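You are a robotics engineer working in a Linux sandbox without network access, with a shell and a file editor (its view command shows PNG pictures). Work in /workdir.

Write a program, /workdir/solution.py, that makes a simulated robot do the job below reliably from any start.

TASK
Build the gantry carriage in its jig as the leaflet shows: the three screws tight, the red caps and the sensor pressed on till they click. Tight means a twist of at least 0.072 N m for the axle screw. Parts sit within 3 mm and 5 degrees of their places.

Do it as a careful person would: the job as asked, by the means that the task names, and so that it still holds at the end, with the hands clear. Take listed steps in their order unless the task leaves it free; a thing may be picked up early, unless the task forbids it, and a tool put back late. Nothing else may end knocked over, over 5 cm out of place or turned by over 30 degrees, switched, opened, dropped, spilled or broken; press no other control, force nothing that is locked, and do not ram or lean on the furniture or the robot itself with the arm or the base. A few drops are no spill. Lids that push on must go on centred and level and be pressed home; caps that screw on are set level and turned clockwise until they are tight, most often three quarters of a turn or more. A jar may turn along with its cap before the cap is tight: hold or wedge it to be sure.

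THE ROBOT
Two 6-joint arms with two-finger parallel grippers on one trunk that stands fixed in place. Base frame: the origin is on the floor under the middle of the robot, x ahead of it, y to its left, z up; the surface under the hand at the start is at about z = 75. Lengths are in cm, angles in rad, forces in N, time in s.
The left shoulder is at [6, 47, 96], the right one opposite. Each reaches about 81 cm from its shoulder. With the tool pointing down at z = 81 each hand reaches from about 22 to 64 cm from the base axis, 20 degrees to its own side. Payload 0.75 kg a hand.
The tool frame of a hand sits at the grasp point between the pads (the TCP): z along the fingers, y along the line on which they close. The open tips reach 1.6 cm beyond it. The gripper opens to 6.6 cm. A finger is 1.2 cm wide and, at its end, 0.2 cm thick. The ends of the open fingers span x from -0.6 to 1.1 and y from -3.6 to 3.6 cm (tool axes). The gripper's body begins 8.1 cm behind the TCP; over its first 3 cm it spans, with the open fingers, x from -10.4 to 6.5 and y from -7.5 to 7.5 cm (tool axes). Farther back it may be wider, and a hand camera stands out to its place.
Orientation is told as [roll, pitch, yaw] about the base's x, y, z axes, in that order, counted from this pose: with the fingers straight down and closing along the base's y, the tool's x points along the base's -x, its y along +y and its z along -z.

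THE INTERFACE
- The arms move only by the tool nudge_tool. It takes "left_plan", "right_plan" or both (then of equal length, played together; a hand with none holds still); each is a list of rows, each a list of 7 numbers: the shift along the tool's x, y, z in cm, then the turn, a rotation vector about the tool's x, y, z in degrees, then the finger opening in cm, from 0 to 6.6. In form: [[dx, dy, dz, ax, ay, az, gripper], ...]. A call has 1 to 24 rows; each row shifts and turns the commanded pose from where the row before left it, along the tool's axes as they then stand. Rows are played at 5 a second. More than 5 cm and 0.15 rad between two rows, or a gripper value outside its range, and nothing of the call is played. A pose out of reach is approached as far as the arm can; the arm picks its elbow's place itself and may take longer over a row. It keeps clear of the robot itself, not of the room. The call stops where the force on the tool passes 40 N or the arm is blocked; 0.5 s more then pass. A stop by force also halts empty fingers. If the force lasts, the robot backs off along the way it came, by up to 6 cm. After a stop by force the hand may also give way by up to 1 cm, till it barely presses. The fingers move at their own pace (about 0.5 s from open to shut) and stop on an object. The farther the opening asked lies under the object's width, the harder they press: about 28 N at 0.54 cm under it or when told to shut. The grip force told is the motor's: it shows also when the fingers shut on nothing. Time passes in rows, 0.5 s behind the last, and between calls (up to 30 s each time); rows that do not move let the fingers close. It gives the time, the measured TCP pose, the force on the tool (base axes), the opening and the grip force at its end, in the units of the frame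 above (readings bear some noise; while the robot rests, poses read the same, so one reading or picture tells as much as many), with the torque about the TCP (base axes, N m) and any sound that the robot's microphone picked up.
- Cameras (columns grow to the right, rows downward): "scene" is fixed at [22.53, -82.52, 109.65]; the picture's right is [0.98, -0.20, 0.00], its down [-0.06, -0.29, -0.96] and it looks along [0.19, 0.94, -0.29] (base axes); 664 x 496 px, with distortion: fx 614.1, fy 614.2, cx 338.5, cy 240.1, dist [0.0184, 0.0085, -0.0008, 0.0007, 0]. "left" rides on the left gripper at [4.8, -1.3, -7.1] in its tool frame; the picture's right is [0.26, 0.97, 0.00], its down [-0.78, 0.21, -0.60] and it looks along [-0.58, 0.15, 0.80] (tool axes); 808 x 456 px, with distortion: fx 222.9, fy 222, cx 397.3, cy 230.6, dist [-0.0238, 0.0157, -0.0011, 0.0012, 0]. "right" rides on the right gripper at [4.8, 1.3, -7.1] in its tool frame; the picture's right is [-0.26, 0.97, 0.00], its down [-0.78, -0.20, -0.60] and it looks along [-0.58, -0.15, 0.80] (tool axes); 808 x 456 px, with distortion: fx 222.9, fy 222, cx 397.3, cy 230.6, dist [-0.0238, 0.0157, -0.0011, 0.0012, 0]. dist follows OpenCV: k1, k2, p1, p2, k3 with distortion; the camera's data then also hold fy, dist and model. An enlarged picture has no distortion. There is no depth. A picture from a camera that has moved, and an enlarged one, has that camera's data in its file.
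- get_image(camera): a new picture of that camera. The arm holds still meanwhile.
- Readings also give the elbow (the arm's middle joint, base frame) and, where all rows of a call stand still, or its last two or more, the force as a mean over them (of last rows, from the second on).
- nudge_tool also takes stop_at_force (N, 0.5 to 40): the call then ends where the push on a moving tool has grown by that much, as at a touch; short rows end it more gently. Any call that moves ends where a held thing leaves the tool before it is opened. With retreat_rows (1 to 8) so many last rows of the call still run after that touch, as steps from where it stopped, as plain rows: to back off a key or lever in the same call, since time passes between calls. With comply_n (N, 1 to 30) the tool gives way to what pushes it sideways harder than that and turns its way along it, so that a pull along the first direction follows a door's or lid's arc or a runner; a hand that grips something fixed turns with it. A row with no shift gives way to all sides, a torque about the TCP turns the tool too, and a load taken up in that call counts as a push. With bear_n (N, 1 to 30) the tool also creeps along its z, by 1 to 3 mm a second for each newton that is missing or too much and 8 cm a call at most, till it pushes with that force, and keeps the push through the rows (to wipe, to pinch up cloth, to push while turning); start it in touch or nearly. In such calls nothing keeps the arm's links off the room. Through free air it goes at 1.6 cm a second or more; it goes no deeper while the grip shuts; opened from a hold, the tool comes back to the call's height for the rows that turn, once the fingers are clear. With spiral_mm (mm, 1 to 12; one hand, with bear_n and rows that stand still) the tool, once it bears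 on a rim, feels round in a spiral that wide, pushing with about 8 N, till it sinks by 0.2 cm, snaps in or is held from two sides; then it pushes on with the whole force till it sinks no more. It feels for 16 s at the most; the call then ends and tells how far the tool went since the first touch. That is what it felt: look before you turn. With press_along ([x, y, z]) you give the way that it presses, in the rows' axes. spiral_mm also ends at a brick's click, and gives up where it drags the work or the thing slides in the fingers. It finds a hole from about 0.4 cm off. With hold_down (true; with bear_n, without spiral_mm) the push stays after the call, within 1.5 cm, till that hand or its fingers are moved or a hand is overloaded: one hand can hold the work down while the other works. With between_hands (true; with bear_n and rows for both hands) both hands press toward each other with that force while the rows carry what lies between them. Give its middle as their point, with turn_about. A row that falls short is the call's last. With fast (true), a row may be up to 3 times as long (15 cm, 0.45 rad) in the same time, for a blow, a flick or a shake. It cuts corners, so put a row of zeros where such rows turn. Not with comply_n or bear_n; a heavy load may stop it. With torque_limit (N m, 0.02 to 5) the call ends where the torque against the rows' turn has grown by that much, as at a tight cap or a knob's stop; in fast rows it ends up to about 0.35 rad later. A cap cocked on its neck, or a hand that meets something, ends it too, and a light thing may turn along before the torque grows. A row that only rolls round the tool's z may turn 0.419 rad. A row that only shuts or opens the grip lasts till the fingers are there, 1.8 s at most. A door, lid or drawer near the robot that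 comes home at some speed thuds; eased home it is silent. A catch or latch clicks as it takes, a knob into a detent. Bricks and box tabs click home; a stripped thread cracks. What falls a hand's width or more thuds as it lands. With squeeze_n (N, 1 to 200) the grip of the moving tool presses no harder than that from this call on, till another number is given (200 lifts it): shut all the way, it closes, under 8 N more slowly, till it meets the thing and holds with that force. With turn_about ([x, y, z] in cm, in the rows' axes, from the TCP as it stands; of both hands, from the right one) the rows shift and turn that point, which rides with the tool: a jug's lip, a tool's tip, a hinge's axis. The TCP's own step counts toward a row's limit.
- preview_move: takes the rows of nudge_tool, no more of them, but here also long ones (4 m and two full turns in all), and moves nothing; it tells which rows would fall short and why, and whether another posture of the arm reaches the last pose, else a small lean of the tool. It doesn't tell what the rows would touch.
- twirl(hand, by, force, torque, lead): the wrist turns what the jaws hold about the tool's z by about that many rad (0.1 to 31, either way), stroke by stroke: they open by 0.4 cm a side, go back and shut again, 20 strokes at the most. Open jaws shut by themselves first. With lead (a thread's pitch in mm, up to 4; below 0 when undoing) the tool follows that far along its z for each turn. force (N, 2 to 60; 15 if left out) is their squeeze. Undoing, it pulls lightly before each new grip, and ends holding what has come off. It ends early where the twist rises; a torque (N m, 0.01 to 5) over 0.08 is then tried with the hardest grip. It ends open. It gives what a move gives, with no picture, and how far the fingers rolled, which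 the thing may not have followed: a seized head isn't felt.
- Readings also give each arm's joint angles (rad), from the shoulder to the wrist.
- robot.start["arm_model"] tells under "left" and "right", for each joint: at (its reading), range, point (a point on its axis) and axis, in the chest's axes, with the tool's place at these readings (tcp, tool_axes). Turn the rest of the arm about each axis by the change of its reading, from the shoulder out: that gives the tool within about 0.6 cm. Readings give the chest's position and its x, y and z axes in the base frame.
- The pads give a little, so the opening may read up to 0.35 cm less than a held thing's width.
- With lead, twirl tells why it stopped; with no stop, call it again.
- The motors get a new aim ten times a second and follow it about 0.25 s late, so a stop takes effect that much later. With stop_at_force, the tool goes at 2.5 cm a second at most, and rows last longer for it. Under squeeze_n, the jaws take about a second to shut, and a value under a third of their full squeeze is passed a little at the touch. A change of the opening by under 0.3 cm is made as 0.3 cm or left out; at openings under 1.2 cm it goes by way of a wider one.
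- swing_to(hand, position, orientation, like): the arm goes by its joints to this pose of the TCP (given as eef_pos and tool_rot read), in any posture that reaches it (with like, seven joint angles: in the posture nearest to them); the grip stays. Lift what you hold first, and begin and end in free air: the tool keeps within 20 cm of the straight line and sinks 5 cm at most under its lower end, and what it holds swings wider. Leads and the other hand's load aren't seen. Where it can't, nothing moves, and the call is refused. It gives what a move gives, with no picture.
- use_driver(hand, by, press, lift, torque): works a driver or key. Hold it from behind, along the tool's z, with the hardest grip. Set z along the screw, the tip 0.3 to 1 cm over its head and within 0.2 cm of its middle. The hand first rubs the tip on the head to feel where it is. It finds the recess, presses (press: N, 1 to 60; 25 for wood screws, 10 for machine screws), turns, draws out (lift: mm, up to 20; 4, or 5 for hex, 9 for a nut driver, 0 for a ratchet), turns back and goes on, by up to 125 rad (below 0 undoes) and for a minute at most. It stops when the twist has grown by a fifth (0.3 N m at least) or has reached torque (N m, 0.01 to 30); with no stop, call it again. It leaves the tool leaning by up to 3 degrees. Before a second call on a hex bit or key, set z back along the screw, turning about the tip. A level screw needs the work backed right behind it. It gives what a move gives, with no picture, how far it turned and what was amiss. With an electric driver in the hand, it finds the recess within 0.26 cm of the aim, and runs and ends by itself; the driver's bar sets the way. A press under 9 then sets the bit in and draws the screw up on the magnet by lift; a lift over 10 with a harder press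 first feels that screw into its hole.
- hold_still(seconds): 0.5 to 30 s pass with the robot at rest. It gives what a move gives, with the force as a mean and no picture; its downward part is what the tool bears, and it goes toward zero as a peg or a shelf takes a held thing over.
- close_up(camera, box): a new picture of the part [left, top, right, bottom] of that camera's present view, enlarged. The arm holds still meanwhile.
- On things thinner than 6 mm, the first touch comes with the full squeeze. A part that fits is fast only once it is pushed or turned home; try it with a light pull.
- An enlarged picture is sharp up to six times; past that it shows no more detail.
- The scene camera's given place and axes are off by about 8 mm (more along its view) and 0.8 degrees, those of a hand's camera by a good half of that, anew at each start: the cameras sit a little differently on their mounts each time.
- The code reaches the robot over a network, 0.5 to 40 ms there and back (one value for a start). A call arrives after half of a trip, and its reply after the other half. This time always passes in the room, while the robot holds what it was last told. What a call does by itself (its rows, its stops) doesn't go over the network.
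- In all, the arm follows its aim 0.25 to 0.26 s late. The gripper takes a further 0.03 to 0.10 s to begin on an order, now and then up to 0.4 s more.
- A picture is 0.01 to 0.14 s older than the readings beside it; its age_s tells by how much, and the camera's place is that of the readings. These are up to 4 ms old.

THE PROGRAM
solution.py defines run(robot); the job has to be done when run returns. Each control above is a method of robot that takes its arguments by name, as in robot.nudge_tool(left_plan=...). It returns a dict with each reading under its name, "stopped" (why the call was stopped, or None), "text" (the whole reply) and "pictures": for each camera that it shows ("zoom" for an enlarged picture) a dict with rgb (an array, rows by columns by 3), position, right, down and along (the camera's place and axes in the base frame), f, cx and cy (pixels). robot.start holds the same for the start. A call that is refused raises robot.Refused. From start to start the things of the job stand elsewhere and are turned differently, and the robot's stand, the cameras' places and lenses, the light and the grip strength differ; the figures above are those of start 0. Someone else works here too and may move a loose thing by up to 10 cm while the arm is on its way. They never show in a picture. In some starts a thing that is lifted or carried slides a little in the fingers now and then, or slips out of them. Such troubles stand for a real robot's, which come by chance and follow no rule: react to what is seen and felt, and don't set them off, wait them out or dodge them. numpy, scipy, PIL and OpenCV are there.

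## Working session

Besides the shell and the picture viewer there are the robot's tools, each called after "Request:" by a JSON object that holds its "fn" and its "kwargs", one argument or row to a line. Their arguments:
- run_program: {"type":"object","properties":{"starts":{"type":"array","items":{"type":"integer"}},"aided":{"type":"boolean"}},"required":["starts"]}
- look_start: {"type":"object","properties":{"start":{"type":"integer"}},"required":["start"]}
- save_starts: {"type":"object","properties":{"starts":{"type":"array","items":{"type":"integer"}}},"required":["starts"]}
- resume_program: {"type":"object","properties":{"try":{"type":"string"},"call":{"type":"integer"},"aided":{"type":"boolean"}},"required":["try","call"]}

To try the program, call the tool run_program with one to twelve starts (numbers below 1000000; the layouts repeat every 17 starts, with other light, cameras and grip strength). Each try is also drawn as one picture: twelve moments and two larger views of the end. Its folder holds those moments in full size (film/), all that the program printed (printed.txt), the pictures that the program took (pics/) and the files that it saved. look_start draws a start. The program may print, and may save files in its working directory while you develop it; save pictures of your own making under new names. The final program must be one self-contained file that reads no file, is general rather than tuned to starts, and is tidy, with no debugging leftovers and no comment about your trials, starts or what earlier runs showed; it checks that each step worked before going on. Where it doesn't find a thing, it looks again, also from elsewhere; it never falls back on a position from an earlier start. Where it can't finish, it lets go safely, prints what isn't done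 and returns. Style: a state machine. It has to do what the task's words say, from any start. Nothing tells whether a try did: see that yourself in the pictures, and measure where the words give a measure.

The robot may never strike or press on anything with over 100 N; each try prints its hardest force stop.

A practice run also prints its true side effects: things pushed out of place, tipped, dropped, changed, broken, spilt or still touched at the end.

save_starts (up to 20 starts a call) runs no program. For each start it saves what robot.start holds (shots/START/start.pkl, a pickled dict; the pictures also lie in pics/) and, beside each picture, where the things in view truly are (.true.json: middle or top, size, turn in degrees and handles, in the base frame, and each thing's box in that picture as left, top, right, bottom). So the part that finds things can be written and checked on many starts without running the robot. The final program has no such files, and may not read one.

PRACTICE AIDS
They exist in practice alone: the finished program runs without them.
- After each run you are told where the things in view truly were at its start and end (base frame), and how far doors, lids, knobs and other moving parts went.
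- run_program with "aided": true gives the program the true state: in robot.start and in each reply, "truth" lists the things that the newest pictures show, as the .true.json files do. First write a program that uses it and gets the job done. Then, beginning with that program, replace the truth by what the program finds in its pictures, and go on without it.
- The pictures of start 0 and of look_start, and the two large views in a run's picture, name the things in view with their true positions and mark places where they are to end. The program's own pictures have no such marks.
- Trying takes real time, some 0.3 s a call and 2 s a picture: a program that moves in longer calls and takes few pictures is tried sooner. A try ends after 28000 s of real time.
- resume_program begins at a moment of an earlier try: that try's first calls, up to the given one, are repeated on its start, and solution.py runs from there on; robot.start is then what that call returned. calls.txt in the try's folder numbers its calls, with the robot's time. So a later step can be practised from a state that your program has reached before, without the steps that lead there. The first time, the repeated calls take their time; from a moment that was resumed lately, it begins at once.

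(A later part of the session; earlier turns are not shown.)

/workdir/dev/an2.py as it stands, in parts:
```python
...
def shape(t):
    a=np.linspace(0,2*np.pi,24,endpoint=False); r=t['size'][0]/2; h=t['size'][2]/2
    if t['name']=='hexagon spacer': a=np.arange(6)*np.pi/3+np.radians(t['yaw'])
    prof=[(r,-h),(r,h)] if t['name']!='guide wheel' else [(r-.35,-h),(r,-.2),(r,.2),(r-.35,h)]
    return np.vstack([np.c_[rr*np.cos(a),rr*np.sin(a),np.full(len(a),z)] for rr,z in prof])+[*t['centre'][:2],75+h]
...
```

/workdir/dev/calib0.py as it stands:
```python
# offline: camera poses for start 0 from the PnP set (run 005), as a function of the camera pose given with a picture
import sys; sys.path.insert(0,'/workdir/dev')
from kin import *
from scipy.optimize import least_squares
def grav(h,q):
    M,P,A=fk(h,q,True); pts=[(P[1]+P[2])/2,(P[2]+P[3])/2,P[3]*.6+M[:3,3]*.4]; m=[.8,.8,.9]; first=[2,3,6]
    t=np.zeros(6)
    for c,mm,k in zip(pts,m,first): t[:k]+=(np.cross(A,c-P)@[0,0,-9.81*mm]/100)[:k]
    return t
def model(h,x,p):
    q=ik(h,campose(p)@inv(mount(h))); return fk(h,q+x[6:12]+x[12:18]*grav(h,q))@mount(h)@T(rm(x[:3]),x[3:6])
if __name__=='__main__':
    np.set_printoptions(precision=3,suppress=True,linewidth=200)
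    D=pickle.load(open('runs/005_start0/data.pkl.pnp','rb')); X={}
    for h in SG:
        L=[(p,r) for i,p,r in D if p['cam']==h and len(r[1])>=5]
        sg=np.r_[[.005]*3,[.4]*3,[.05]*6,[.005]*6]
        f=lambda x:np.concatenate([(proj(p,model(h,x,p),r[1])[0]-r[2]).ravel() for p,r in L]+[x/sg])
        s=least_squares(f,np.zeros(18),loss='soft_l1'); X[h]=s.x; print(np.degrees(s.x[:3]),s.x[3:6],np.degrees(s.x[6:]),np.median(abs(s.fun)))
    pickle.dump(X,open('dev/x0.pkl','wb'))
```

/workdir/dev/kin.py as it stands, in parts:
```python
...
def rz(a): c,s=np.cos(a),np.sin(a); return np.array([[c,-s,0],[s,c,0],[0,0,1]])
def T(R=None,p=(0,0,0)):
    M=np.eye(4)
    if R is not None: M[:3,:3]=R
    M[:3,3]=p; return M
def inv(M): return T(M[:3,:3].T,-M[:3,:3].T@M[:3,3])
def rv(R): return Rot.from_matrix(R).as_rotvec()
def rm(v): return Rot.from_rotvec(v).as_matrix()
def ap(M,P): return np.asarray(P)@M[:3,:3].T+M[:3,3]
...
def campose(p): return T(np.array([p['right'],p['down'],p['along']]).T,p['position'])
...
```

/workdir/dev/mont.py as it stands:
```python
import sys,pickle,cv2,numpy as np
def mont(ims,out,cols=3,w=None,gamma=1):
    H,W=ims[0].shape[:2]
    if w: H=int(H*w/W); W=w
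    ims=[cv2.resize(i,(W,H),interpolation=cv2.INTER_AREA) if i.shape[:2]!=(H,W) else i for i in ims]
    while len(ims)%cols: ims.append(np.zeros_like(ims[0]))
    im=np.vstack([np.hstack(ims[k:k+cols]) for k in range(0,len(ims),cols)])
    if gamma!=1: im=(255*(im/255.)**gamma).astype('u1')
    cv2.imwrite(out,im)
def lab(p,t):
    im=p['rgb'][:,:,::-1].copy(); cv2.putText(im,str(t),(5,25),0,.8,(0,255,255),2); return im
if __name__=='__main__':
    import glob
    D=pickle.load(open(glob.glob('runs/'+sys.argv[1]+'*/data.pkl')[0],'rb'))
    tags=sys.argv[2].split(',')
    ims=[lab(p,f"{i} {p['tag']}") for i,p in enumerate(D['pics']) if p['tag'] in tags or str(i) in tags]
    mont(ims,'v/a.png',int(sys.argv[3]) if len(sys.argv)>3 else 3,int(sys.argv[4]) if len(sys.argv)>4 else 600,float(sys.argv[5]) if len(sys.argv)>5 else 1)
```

View /workdir/v/a.png

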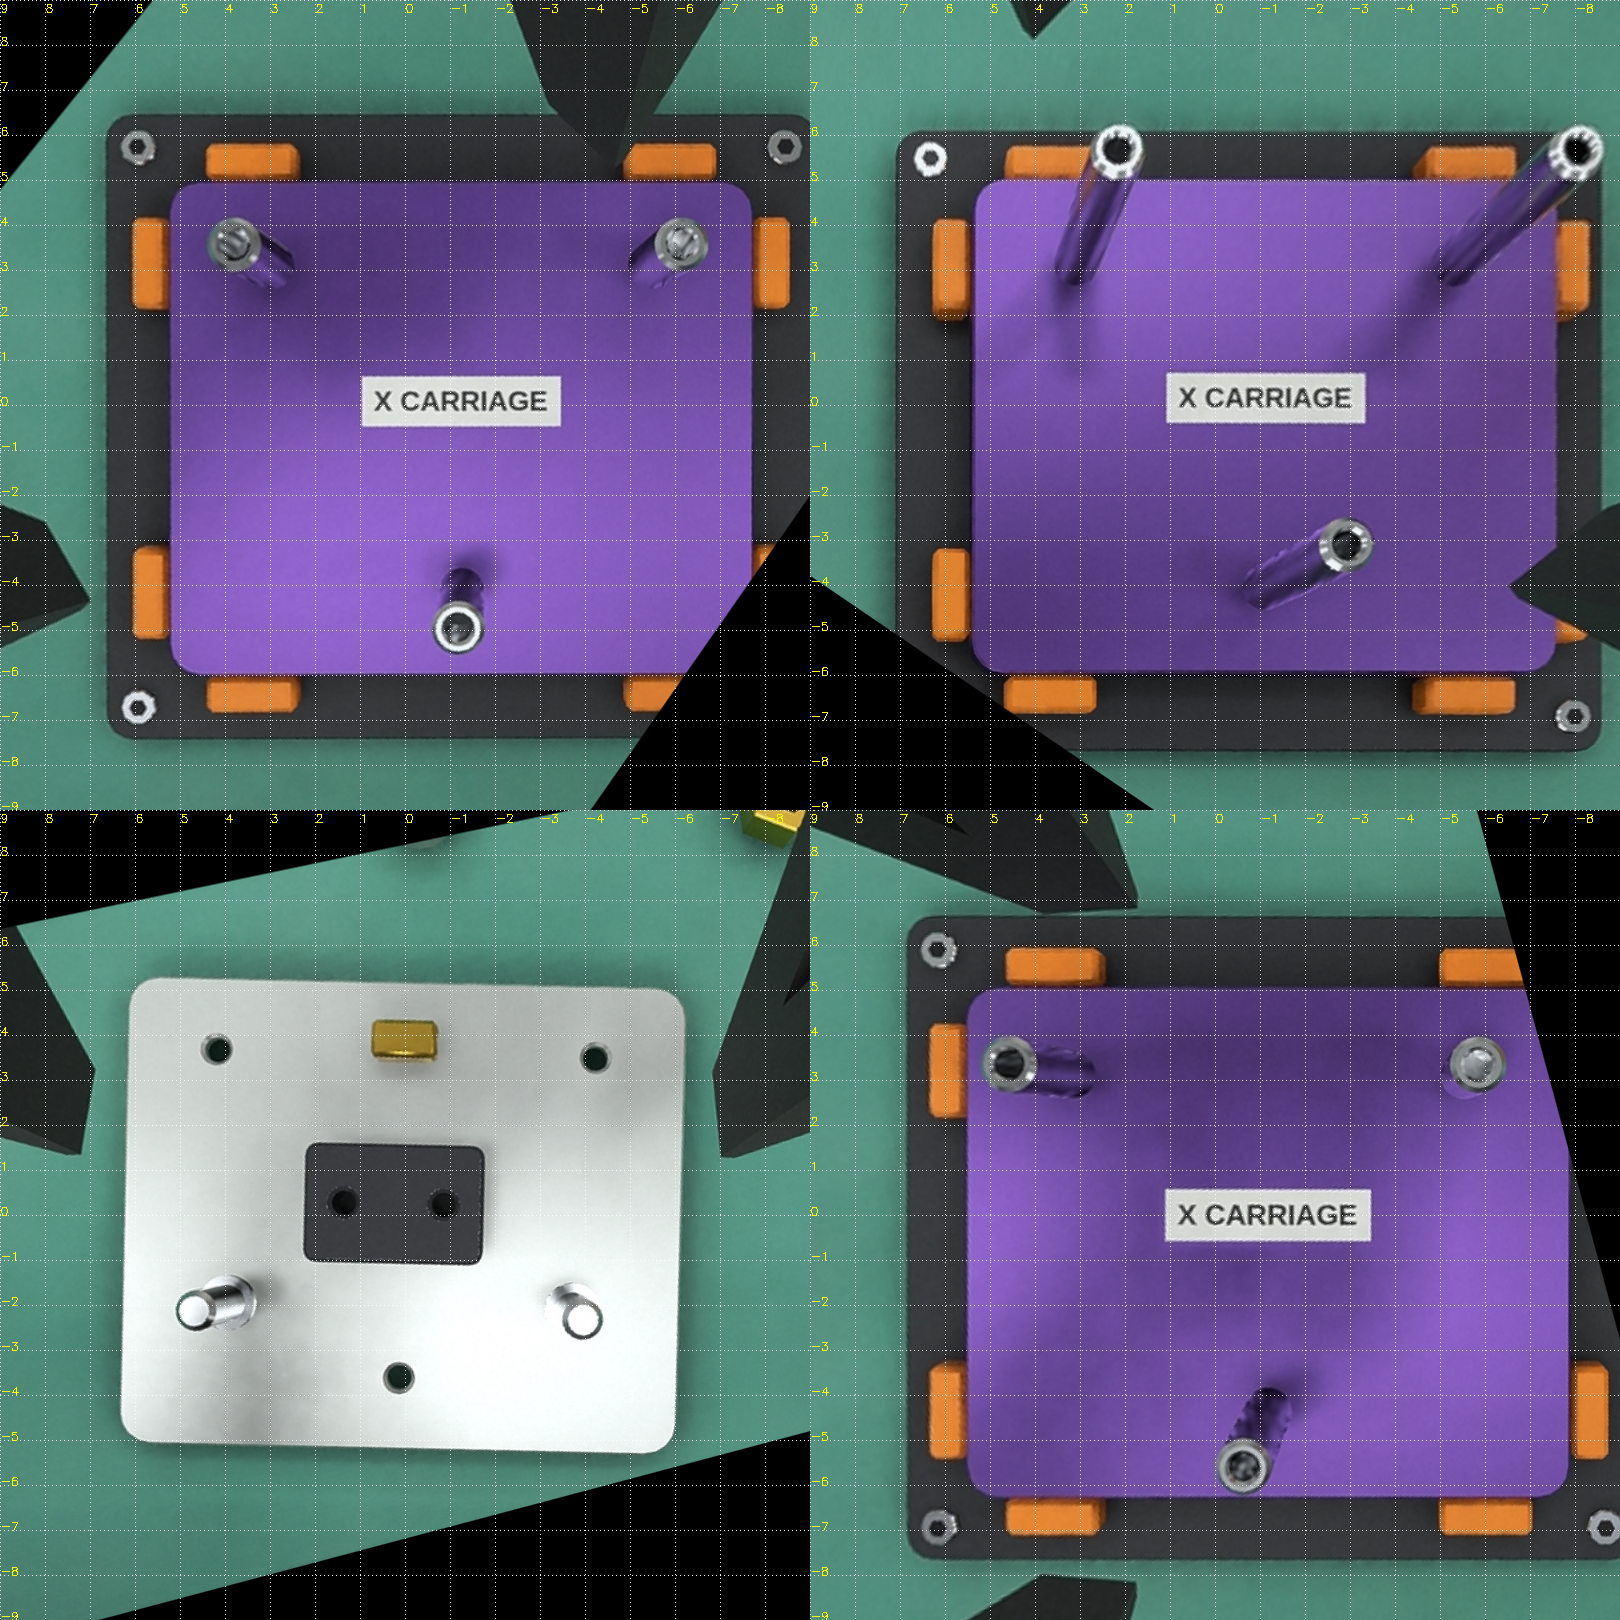

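```bash
cd /workdir; cat > dev/edge.py <<'EOF'
from kin import *
from scipy.spatial import ConvexHull
KEY=dict(purple=(0,-.9,.9),orange=(.7,0,-.7),mat=(1.2,-1.2,0),light=(.35,.35,.35),dark=(-.35,-.35,-.35),red=(.8,-.8,0),blue=(0,-.8,.8),gold=(.7,0,-.7),any=(0,0,0))
def circle(r,n=32,c=(0,0)):
    a=np.arange(n)*2*np.pi/n; return np.c_[c[0]+r*np.cos(a),c[1]+r*np.sin(a)]
def oblong(a,b,r=0,c=(0,0)):
    t=np.linspace(0,np.pi/2,5) if r>0 else np.zeros(1)
    return np.vstack([np.c_[sx*(a/2-r)+r*np.cos(t+k*np.pi/2),sy*(b/2-r)+r*np.sin(t+k*np.pi/2)] for k,(sx,sy) in enumerate(((1,1),(-1,1),(-1,-1),(1,-1)))])+c
def lift(xy,z): return np.c_[xy,np.full(len(xy),z)]
def lathe(prof,n=32,c=(0,0)): return np.vstack([lift(circle(r,n,c),z) for r,z in prof])
def slab(a,b,z0,z1,r=0,ch=0,c=(0,0)):
    if ch==0: return np.vstack([lift(oblong(a,b,r,c),z) for z in (z0,z1)])
    return np.vstack([lift(oblong(a-2*k,b-2*k,max(r-k,.002) if r else 0,c),z) for k,z in ((ch,z0),(0,z0+ch),(0,z1-ch),(ch,z1))])
class Model:
    def __init__(s,solids=(),loops=()):
        V=[];E=[];s.hulls=[];n=0;s.names=[]
        for P,key in solids:
            H=ConvexHull(P); s.hulls.append(np.unique(H.equations.round(5),axis=0))
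            if key:
                for f,(tri,nb) in enumerate(zip(H.simplices,H.neighbors)):
                    for k in range(3):
                        a,b=H.equations[f,:3],H.equations[nb[k],:3]
                        if nb[k]>f and a@b<.99999: E.append([n+tri[(k+1)%3],n+tri[(k+2)%3],*a,*b,*(a+b),*KEY[key],len(s.names)])
            s.names.append(key); V.append(P); n+=len(P)
        for P,key in loops:
            N=np.cross(P-P.mean(0),np.roll(P,-1,0)-P.mean(0)).sum(0); N/=np.linalg.norm(N)
            for i in range(len(P)):
                j=(i+1)%len(P); E.append([n+i,n+j,*N,0,0,0,*np.cross(P[j]-P[i],N),*KEY[key],len(s.names)])
            s.names.append(key); V.append(P); n+=len(P)
        s.V=np.vstack(V); E=np.array(E).reshape(-1,15)
        s.i,s.j=E[:,0].astype(int),E[:,1].astype(int); s.n1,s.n2,s.out,s.key,s.part=E[:,2:5],E[:,5:8],E[:,8:11],E[:,11:14],E[:,14].astype(int)
        s.out=s.out/np.linalg.norm(s.out,axis=1)[:,None]
    def hides(s,eye,P,grow=-.015):
        hid=np.zeros(len(P),bool); D=P-eye
        for H in s.hulls:
            num=-(H[:,:3]@eye+H[:,3]-grow); den=D@H[:,:3].T
            t=num/np.where(abs(den)<1e-9,1e-9,den)
            t0=np.where(den<0,t,0).max(1); t1=np.where(den>=0,t,9).min(1)
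            hid|=(t0<t1)&(t0<1)
        return hid
class View:
    def __init__(s,p,gain=(1,1,1)):
        s.p=p; s.rgb=cv2.GaussianBlur(p['rgb'].astype('f4')*np.float32(gain),(0,0),.8); s.h,s.w=s.rgb.shape[:2]
        s.f,s.fy,s.cx,s.cy=p['f'],p.get('fy',p['f']),p['cx'],p['cy']; s.dist=np.array(p.get('dist',np.zeros(5)),float)
    def px(s,q):
        z=np.maximum(q[...,2],.05); x,y=q[...,0]/z,q[...,1]/z; r2=np.minimum(x*x+y*y,6); k1,k2,p1,p2,_=s.dist; g=1+k1*r2+k2*r2*r2
        return np.stack([s.f*(x*g+2*p1*x*y+p2*(r2+2*x*x))+s.cx,s.fy*(y*g+p1*(r2+2*y*y)+2*p2*x*y)+s.cy],-1)
    def at(s,u): return cv2.remap(s.rgb,u[...,0].astype('f4'),u[...,1].astype('f4'),cv2.INTER_LINEAR,borderMode=cv2.BORDER_REPLICATE)
def samples(v,m,X,screens=(),gap=4):
    eye=inv(X)[:3,3]; A,B=m.V[m.i],m.V[m.j]; D=eye-A
    e=np.where((((m.n1*D).sum(1)>.12*np.linalg.norm(D,axis=1)*~m.n2.any(1))!=((m.n2*D).sum(1)>0)))[0]
    L=np.linalg.norm(np.cross(B[e]-A[e],D[e]),axis=1)/((eye-(A[e]+B[e])/2)**2).sum(1)*v.f; c=np.cumsum(L)
    d=np.arange(gap/2,c[-1] if len(c) else 0,gap); k=np.searchsorted(c,d); t=1-(c[k]-d)/L[k]; e=e[k]
    P=A[e]+t[:,None]*(B[e]-A[e]); q=ap(X,P); u=v.px(q)
    ok=(q[:,2]>1)&(u>3).all(1)&(u[:,0]<v.w-4)&(u[:,1]<v.h-4)
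    e,t,P,q,u=e[ok],t[ok],P[ok],q[ok],u[ok]
    ok=~m.hides(eye,P)
    for o,Y,grow in screens: Yi=inv(Y); ok&=~o.hides(Yi[:3,3],ap(Yi,q),grow)
    e,t,P,q,u=e[ok],t[ok],P[ok],q[ok],u[ok]
    d=v.px(ap(X,P+1e-3*(B[e]-A[e])))-u; n=np.c_[d[:,1],-d[:,0]]; n/=np.linalg.norm(n,axis=1)[:,None]+1e-12
    n*=np.sign(((v.px(ap(X,P+1e-3*m.out[e]))-u)*n).sum(1))[:,None]
    return e,t,P,u,n
def response(v,key,u,n,R):
    s=np.arange(-R-1,R+2); pr=v.at(u[:,None]+s[None,:,None]*n[:,None]); d=(pr[:,:-2]-pr[:,2:])/2
    return np.where(key.any(1)[:,None],(d*key[:,None]).sum(2),np.linalg.norm(d,axis=2)*.5)
def search(v,key,u,n,R):
    g=response(v,key,u,n,R); s=np.arange(-R,R+1)
    peak=np.zeros_like(g); peak[:,1:-1]=g[:,1:-1]*((g[:,1:-1]>=g[:,:-2])&(g[:,1:-1]>g[:,2:]))
    k=np.clip((np.sqrt(np.maximum(peak,0))*np.exp(-.5*(s/(.8*R))**2)).argmax(1),1,2*R-1); I=np.arange(len(u))
    a,b,c=g[I,k-1],g[I,k],g[I,k+1]
    return s[k]+np.clip(.5*(a-c)/np.minimum(a-2*b+c,-1e-6),-.5,.5), np.clip((peak[I,k]-2)/6,0,1)
def move(x): return T(rm(x[:3]),x[3:])
def fit(v,m,X0,sig,screens=(),R=12,shift=0,pivot=None):
    """X0 camera<-object; sig prior (6) about the frame pivot (camera<-pivot)."""
    F=X0 if pivot is None else pivot; G=inv(F)@X0; x=np.zeros(6); W=np.diag(1/np.asarray(sig,float)**2); X=X0
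    def jac(P,X_):
        Pp=ap(move(x)@G,P); q=ap(F,Pp); u=v.px(q); J=np.zeros((len(P),2,6))
        for k in range(3):
            a=np.eye(3)[k]*1e-4
            J[:,:,k]=(v.px(q+np.cross(a,Pp-x[3:])@F[:3,:3].T)-u)*1e4; J[:,:,3+k]=(v.px(q+F[:3,:3]@a)-u)*1e4
        return u,J
    if shift:
        e,t,P,u,n=samples(v,m,X,screens,5)
        if len(e)<8: return None
        g=np.sqrt(np.maximum(response(v,m.key[e],u,n,int(shift*1.5)+1),0)); g=cv2.blur(g.astype('f4'),(5,1))
        a=np.arange(-shift,shift+1,max(1,shift//15)); S=np.stack(np.meshgrid(a,a),-1).reshape(-1,2)
        sc=g[np.arange(len(e))[None],np.round(S@n.T).astype(int)+int(shift*1.5)+1].mean(1)
        d=S[sc.argmax()]; u,J=jac(P,X); Jn=np.einsum('nij,ni->nj',J,n); w=8/len(e)
        x=np.linalg.solve(w*Jn.T@Jn+W,w*Jn.T@(n@d)); X=F@move(x)@G
    for r in (R,R,max(R*2//3,3),max(R//2,3),max(R//3,3),3,3):
        e,t,P,u,n=samples(v,m,X,screens)
        if len(e)<8: return None
        d,w0=search(v,m.key[e],u,n,r); tgt=u+d[:,None]*n
        for c in (r*1.2,r*.8,r*.55):
            u,J=jac(P,X); Jn=np.einsum('nij,ni->nj',J,n); res=((tgt-u)*n).sum(1)
            w=w0*np.maximum(1-(res/c)**2,0)**2*min(1,60/len(e))/(c/3)**2
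            H=(Jn.T*w)@Jn; x=x+np.linalg.solve(H+W,Jn.T@(w*res)-W@x); X=F@move(x)@G
    good=(abs(res)<1.2)&(w0>.2)
    return dict(X=X,x=x,H=H,score=good.mean(),n=len(e),e=e,t=t,P=P,u=u,nrm=n,tgt=tgt,w=w0,res=res,good=good)
def draw(v,r,S=1):
    im=cv2.resize(v.p['rgb'][:,:,::-1],None,fx=S,fy=S,interpolation=cv2.INTER_CUBIC)
    if r is None: return im
    for u,g in zip(r['u'],r['good']): cv2.circle(im,tuple(np.round(((u+.5)*S-.5)*16).astype(int)),12,(0,255,255) if g else (0,0,255),-1,cv2.LINE_AA,4)
    cv2.putText(im,'%.2f %d'%(r['score'],r['n']),(5,20),0,.7,(255,255,0),2)
    return im
EOF
cat > dev/geo.py <<'EOF'
import sys; sys.path.insert(0,'/workdir/dev')
from edge import *
from calib0 import model
from mont import mont
from scipy.optimize import least_squares
np.set_printoptions(precision=3,suppress=True,linewidth=200)
X0=pickle.load(open('dev/x0.pkl','rb')); D=pickle.load(open('runs/006_start0/data.pkl','rb'))['pics']
def verts(sl): return np.vstack([P for P,k in sl[0]]+[P for P,k in sl[1]])
def refine(build,g,free,pics,Wp,sig,R=14,shift=20,rounds=5,C0=None,show='v/a.png',cols=3):
    V=[View(p) for p in pics]; Xp=[inv(model(p['cam'],X0[p['cam']],p))@Wp for p in pics] if C0 is None else C0; Xs=list(Xp)
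    for it in range(rounds):
        m=Model(*build(g)); rs=[]
        for k,v in enumerate(V):
            r=fit(v,m,Xs[k],sig,R=R if it<2 else 5,shift=shift if it==0 else 0); Xs[k]=r['X']
            e,t,P,u,n=samples(v,m,Xs[k],gap=3); d,w=search(v,m.key[e],u,n,R if it<2 else 6 if it<4 else 3); rs.append((e,t,u+d[:,None]*n,n,w))
        def f(x):
            gg=dict(g,**dict(zip(free,x[:len(free)]))); Vv=verts(build(gg)); out=[]
            for k,(v,(e,t,tg,n,w)) in enumerate(zip(V,rs)):
                X=Xs[k]@move(x[len(free)+6*k:][:6]); P=Vv[m.i[e]]*(1-t[:,None])+Vv[m.j[e]]*t[:,None]
                out.append(((v.px(ap(X,P))-tg)*n).sum(1)*w); E=inv(Xp[k])@X; out.append(np.r_[rv(E[:3,:3]),E[:3,3]]/sig*.3)
            return np.concatenate(out+[(x[:len(free)]-[g[k] for k in free])*3])
        s=least_squares(f,np.r_[[g[k] for k in free],np.zeros(6*len(V))],loss='cauchy',f_scale=2 if it<2 else .6,max_nfev=12,x_scale='jac')
        g=dict(g,**dict(zip(free,s.x))); Xs=[X@move(s.x[len(free)+6*k:][:6]) for k,X in enumerate(Xs)]
    print({k:round(float(g[k]),3) for k in free})
    m=Model(*build(g)); rs=[fit(v,m,X,sig,R=3) for v,X in zip(V,Xs)]
    for r,X in zip(rs,Xp): E=inv(X)@r['X']; print('%.2f med %.2f'%(r['score'],np.median(abs(r['res']))),np.degrees(rv(E[:3,:3])),E[:3,3])
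    mont([draw(v,r) for v,r in zip(V,rs)],show,cols,660)
    return g,Xs
def jig(g):
    S=[(slab(g['bx'],g['by'],0,g['bz'],g['br'],.04),'mat'),(slab(11,13,g['bz'],g['pz'],g['pr'],g['pc']),None)]
    for sx in(-1,1):
        for sy in(-1,1):
            S+=[(slab(g['cw'],g['cl'],g['bz'],g['cz'],0,g['cc'],(sx*g['c1x'],sy*g['c1y'])),'orange'),(slab(g['cl'],g['cw'],g['bz'],g['cz'],0,g['cc'],(sx*g['c2x'],sy*g['c2y'])),'orange')]
    L=[(lift(oblong(11-2*g['pe'],13-2*g['pe'],g['pr']-g['pe']),g['pz']),'purple'),(lift(oblong(g['lx'],g['ly'],0,(g['lc'],0)),g['pz']+g['lz']),'light')]
    for c in((g['tx'],g['ty']),(g['tx'],-g['ty']),(-g['tx2'],0)):
        S+=[(lathe([(g['tr'],g['pz']),(g['tr'],g['tz']-g['tc']),(g['tr']-g['tc'],g['tz'])],c=c),'any')]
        L+=[(lift(circle(g['th'],24,c),g['tz']-.06),'dark')]
    return S,L
def plate(g):
    S=[(slab(10.4,12.4,0,g['pz'],g['pr'],g['pc']),None),(slab(g['bx'],g['by'],g['pz'],g['bz'],g['br'],.06,(g['bc'],0)),'dark'),(slab(g['sx'],g['sy'],g['pz']-.1,g['sz'],0,g['sch'],(g['sc'],0)),'gold')]
    L=[(lift(oblong(10.4-2*g['pe'],12.4-2*g['pe'],g['pr']-g['pe']),g['pz']),'light')]
    for c in((g['tx'],g['ty']),(g['tx'],-g['ty']),(-g['tx2'],0)): L+=[(lift(circle(g['th'],24,c),g['pz']-g['thz']),'dark')]
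    for c in((g['ix'],g['iy']),(g['ix'],-g['iy'])):
        S+=[(lathe([(g['ir'],g['pz']),(g['ir'],g['iz']-.12),(g['ir']-.12,g['iz'])],c=c),'any')]; L+=[(lift(circle(g['it'],24,c),g['iz']),'any')]
    return S,L
if __name__=='__main__':
    sig=np.r_[[.02]*3,[.3]*3]
    g=dict(bx=14.2,by=16.2,bz=.5,br=.6,pz=1.2,pr=.7,pc=.05,pe=.03,cw=.7,cl=2,cz=1.1,cc=.1,c1x=5.9,c1y=4.55,c2x=3.65,c2y=6.9,lx=1.1,ly=4.4,lc=.6,lz=.01,tx=3.6,ty=4.2,tx2=3.6,tr=.48,tz=4.6,tc=.1,th=.25)
    refine(jig,g,[k for k in g if k not in('pc','pe','tc')],[D[i] for i in(1,5,9,13,17,2,3,18,19)],T(None,[39.5,.8,75]),sig,shift=30)
    g=dict(pz=.6,pr=.6,pc=.04,pe=.02,bx=2.4,by=3.6,bz=2.6,br=.2,bc=.2,sx=.8,sy=1.4,sz=1.3,sch=.08,sc=3.8,tx=3.6,ty=4.2,tx2=3.6,th=.28,thz=.06,ix=-2,iy=3.8,ir=.4,iz=3.1,it=.28)
    refine(plate,g,[k for k in g if k not in('pc','pe','thz')],[D[i] for i in(21,26,31,36,41,46,27,28,47)],T(rz(np.radians(-1)),[28.4,22.1,75]),sig,show='v/b.png')
EOF
time python3 dev/geo.py
```

```text
{'bx': 14.356, 'by': 16.337, 'bz': 0.117, 'br': 0.609, 'pz': 0.847, 'pr': 0.748, 'cw': 0.796, 'cl': 1.967, 'cz': 0.781, 'cc': 0.088, 'c1x': 5.924, 'c1y': 4.686, 'c2x': 3.686, 'c2y': 6.912, 'lx': 1.102, 'ly': 4.389, 'lc': 0.598, 'lz': 0.067, 'tx': 3.6, 'ty': 4.171, 'tx2': 3.581, 'tr': 0.493, 'tz': 4.096, 'th': 0.25}
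0.88 med 0.27 [ 0.081  0.274 -0.116] [0.026 0.129 0.383]
0.94 med 0.16 [ 0.153 -0.16   0.063] [-0.002 -0.041  0.382]
0.89 med 0.26 [ 0.235 -0.023 -0.085] [ 0.141 -0.014  0.371]
0.96 med 0.20 [ 0.056 -0.169 -0.019] [-0.019 -0.071  0.362]
0.91 med 0.36 [-0.057  0.09  -0.136] [0.003 0.156 0.417]
0.88 med 0.25 [-0.094  0.586 -0.21 ] [-0.007  0.15   0.479]
0.71 med 0.53 [1.262 0.599 0.277] [0.085 0.11  0.278]
0.82 med 0.60 [-0.262  0.453 -0.428] [-0.051  0.192  0.514]
0.81 med 0.29 [ 0.043  0.099 -0.16 ] [-0.009  0.182  0.464]
{'pz': 0.535, 'pr': 0.67, 'bx': 2.415, 'by': 3.617, 'bz': 2.568, 'br': 0.262, 'bc': 0.173, 'sx': 0.695, 'sy': 1.334, 'sz': 1.277, 'sch': 0.083, 'sc': 3.823, 'tx': 3.6, 'ty': 4.2, 'tx2': 3.6, 'th': 0.28, 'ix': -2.032, 'iy': 3.812, 'ir': 0.398, 'iz': 3.02, 'it': 0.292}
0.98 med 0.11 [ 0.05   0.033 -0.296] [0.003 0.067 0.012]
0.92 med 0.14 [-0.369 -0.159 -0.484] [ 0.191  0.006 -0.04 ]
0.97 med 0.22 [-0.095  0.291 -0.371] [ 0.09  -0.022 -0.04 ]
0.96 med 0.26 [ 0.055 -0.11  -0.392] [ 0.008  0.113 -0.08 ]
0.94 med 0.13 [ 0.149  0.105 -0.286] [-0.012 -0.044  0.003]
0.57 med 0.65 [-0.971  2.878  0.109] [0.079 0.111 0.1  ]
0.98 med 0.07 [-0.339 -0.162 -0.646] [ 0.197  0.014 -0.034]
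0.92 med 0.16 [-0.46  -0.034 -0.492] [ 0.188  0.013 -0.023]
0.88 med 0.18 [-0.186 -0.04  -0.713] [ 0.118  0.117 -0.071]
real	0m34.213s
user	0m48.810s
sys	0m0.322s
```

View /workdir/v/a.png

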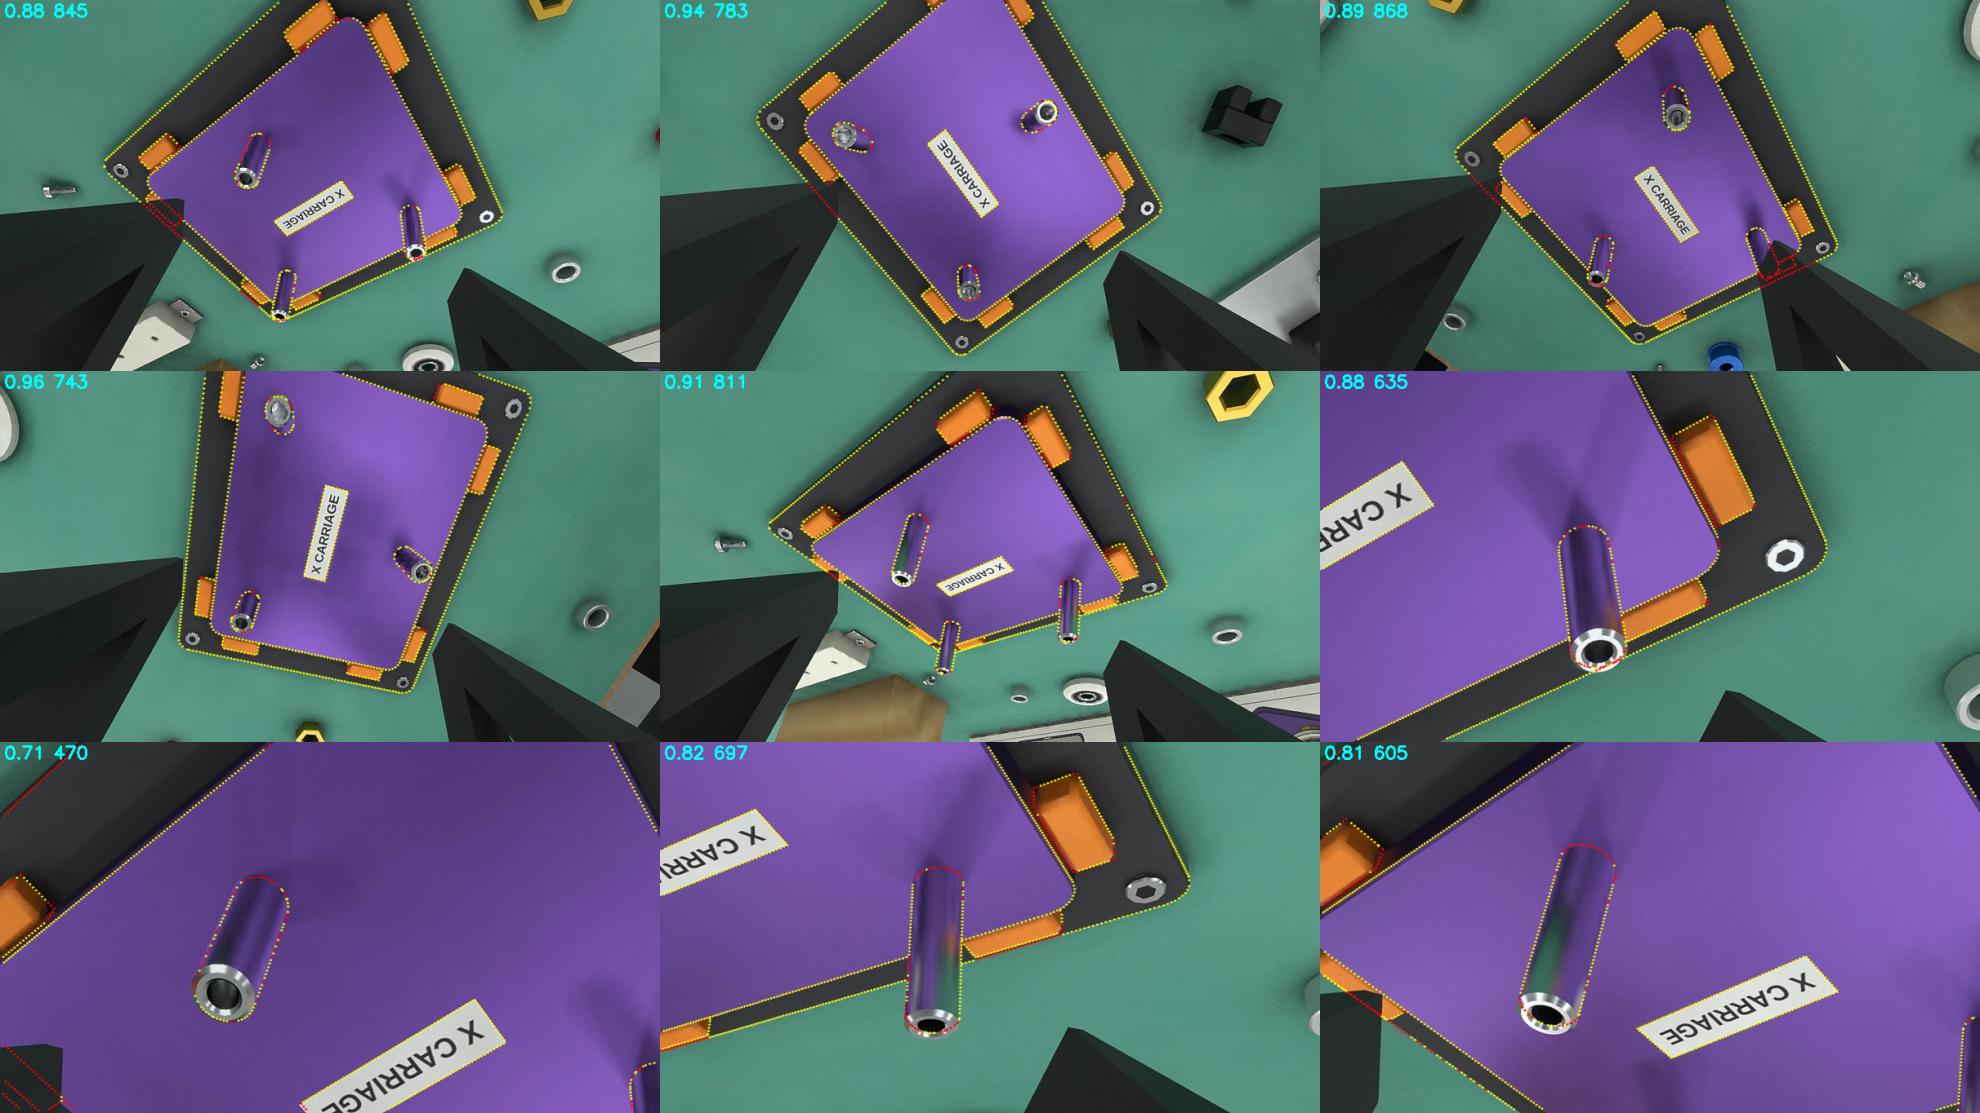

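```bash
cd /workdir; cat > dev/geo2.py <<'EOF'
from geo import *
import json
def ld(f):
    p=json.load(open(f+'.json')); p['rgb']=cv2.imread(f+'.png')[:,:,::-1].copy(); return p
def jig(g):
    S=[(slab(14.4,16.4,0,g['bz'],.6,.04),'dark'),(slab(11,13,g['bz'],g['pz'],.75,.05),None)]
    for sx in(-1,1):
        for sy in(-1,1):
            S+=[(slab(g['cw'],g['cl'],g['bz']-g['cb'],g['cz'],0,g['cc'],(sx*g['c1x'],sy*g['c1y'])),'orange'),(slab(g['cl'],g['cw'],g['bz']-g['cb'],g['cz'],0,g['cc'],(sx*g['c2x'],sy*g['c2y'])),'orange')]
    L=[(lift(oblong(11-2*g['pe'],13-2*g['pe'],g['pr']-g['pe']),g['pz']-g['pd']),'purple'),(lift(oblong(g['lx'],g['ly'],0,(g['lc'],0)),g['pz']+.01),'light')]
    for c in((g['tx'],g['ty']),(g['tx'],-g['ty']),(-g['tx2'],0)):
        S+=[(lathe([(g['tr'],g['pz']),(g['tr'],g['tz']-g['tc']),(g['tr']-g['tc'],g['tz'])],c=c),'any')]
    return S,L
def plate(g):
    S=[(slab(10.4,12.4,0,g['pz'],g['pr'],g['pc']),'light'),(slab(g['bx'],g['by'],g['pz']-.1,g['bz'],g['br'],g['bch'],(g['bc'],0)),'dark'),(slab(g['sx'],g['sy'],g['pz']-g['sb'],g['sz'],0,g['sch'],(g['sc'],0)),'gold')]
    S[0]=(S[0][0],None)
    L=[(lift(oblong(10.4-2*g['pe'],12.4-2*g['pe'],g['pr']-g['pe']),g['pz']),'light')]
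    for c in((g['tx'],g['ty']),(g['tx'],-g['ty']),(-g['tx2'],0)): L+=[(lift(circle(g['th'],24,c),g['pz']),'any')]
    for c in((g['ix'],g['iy']),(g['ix'],-g['iy'])):
        S+=[(lathe([(g['ir'],g['pz']+.15),(g['ir'],g['iz']-g['ic']),(g['ir']-g['ic'],g['iz'])],c=c),'any'),(lathe([(g['fr'],g['pz']),(g['fr'],g['fz'])],c=c),'any')]
    return S,L
if __name__=='__main__':
    sig=np.r_[[.02]*3,[.5]*3]
    g=dict(bz=.5,pz=1.3,pr=.75,pd=.0,pe=.0,cw=.8,cl=2,cz=1.2,cc=.1,cb=0.,c1x=5.95,c1y=4.7,c2x=3.7,c2y=6.95,lx=1.1,ly=4.4,lc=.6,tx=3.6,ty=4.2,tx2=3.6,tr=.5,tz=4.6,tc=.12)
    W=T(None,[39.5,.8,75]); P=[D[i] for i in(1,5,9,13,17,2,18)]; C0=[inv(model(p['cam'],X0[p['cam']],p))@W for p in P]
    for f in('runs/003_start0/pics/009_zoom','runs/002_start0/pics/004_zoom'):
        p=ld(f); X=inv(campose(p))@W; r=fit(View(p),Model(*jig(g)),X,np.r_[[.01]*3,[1]*3],R=14,shift=130); P.append(p); C0.append(r['X'])
    Cs=C0[-1]@inv(W)
    refine(jig,g,[k for k in g if k not in('pd',)],P,W,sig,shift=30,C0=C0)
    g=dict(pz=.55,pr=.65,pc=.04,pe=.02,bx=2.4,by=3.6,bz=2.6,br=.25,bc=.2,bch=.06,sx=.7,sy=1.33,sz=1.3,sb=.05,sch=.08,sc=3.8,tx=3.6,ty=4.2,tx2=3.6,th=.34,ix=-2,iy=3.8,ir=.4,iz=3.1,ic=.12,fr=.6,fz=.75)
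    W=T(rz(np.radians(-1.4)),[28.45,22.1,75]); P=[D[i] for i in(21,26,31,36,41,27,28,47)]; C0=[inv(model(p['cam'],X0[p['cam']],p))@W for p in P]
    p=ld('runs/003_start0/pics/008_zoom'); P.append(p); C0.append(Cs@W)
    refine(plate,g,[k for k in g if k not in('pc','pz')],P,W,sig,show='v/b.png',C0=C0)
EOF
time python3 dev/geo2.py; python3 -c "
import cv2,numpy as np
a=cv2.imread('v/a.png');b=cv2.imread('v/b.png'); cv2.imwrite('v/a.png',np.vstack([a[-372:],b[-744:]]))"
```

```text
{'bz': 0.628, 'pz': 1.384, 'pr': 0.726, 'pe': 0.005, 'cw': 0.916, 'cl': 1.964, 'cz': 1.276, 'cc': 0.028, 'cb': -0.075, 'c1x': 5.885, 'c1y': 4.7, 'c2x': 3.702, 'c2y': 6.882, 'lx': 1.111, 'ly': 4.334, 'lc': 0.622, 'tx': 3.601, 'ty': 4.185, 'tx2': 3.615, 'tr': 0.496, 'tz': 4.761, 'tc': 0.281}
0.89 med 0.16 [-0.022  0.19  -0.116] [ 0.058  0.098 -0.23 ]
0.93 med 0.24 [ 0.24  -0.231  0.066] [-0.007 -0.041 -0.209]
0.87 med 0.20 [ 0.299 -0.121 -0.08 ] [ 0.127 -0.034 -0.208]
0.95 med 0.22 [-0.014 -0.288 -0.034] [-0.029 -0.061 -0.22 ]
0.90 med 0.25 [-0.115  0.015 -0.133] [ 0.066  0.093 -0.181]
0.92 med 0.15 [-0.05   0.059 -0.141] [ 0.089  0.103 -0.258]
0.92 med 0.22 [-0.233  0.333 -0.341] [ 0.05   0.121 -0.123]
0.12 med 1.62 [ 1.814  0.05  -1.601] [-0.043  0.295 -0.109]
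0.57 med 0.99 [ 4.321  0.548 -2.175] [-0.001  0.859 -0.331]
{'pr': 0.674, 'pe': 0.018, 'bx': 2.407, 'by': 3.619, 'bz': 2.589, 'br': 0.25, 'bc': 0.189, 'bch': 0.102, 'sx': 0.702, 'sy': 1.328, 'sz': 1.293, 'sb': 0.151, 'sch': 0.101, 'sc': 3.83, 'tx': 3.56, 'ty': 4.177, 'tx2': 3.561, 'th': 0.28, 'ix': -2.021, 'iy': 3.822, 'ir': 0.396, 'iz': 2.978, 'ic': 0.095, 'fr': 0.606, 'fz': 0.69}
0.96 med 0.12 [ 0.021 -0.21   0.097] [-0.051  0.066 -0.005]
0.92 med 0.09 [-0.154  0.058 -0.053] [ 0.128  0.01  -0.024]
0.95 med 0.13 [ 0.083 -0.01   0.036] [ 0.036 -0.025 -0.043]
0.94 med 0.10 [-0.096 -0.13  -0.032] [-0.047  0.113 -0.083]
0.92 med 0.12 [ 0.075 -0.257  0.108] [-0.067 -0.045 -0.006]
0.96 med 0.06 [-0.17   0.056 -0.084] [ 0.14   0.006 -0.026]
0.90 med 0.08 [-0.167  0.038 -0.077] [ 0.14   0.005 -0.022]
0.86 med 0.11 [-0.143  0.172 -0.257] [ 0.082  0.111 -0.078]
0.49 med 1.04 [ 2.7   -0.01  -3.465] [-0.119  0.345 -0.11 ]
real	1m3.526s
user	1m9.774s
sys	0m0.494s
```

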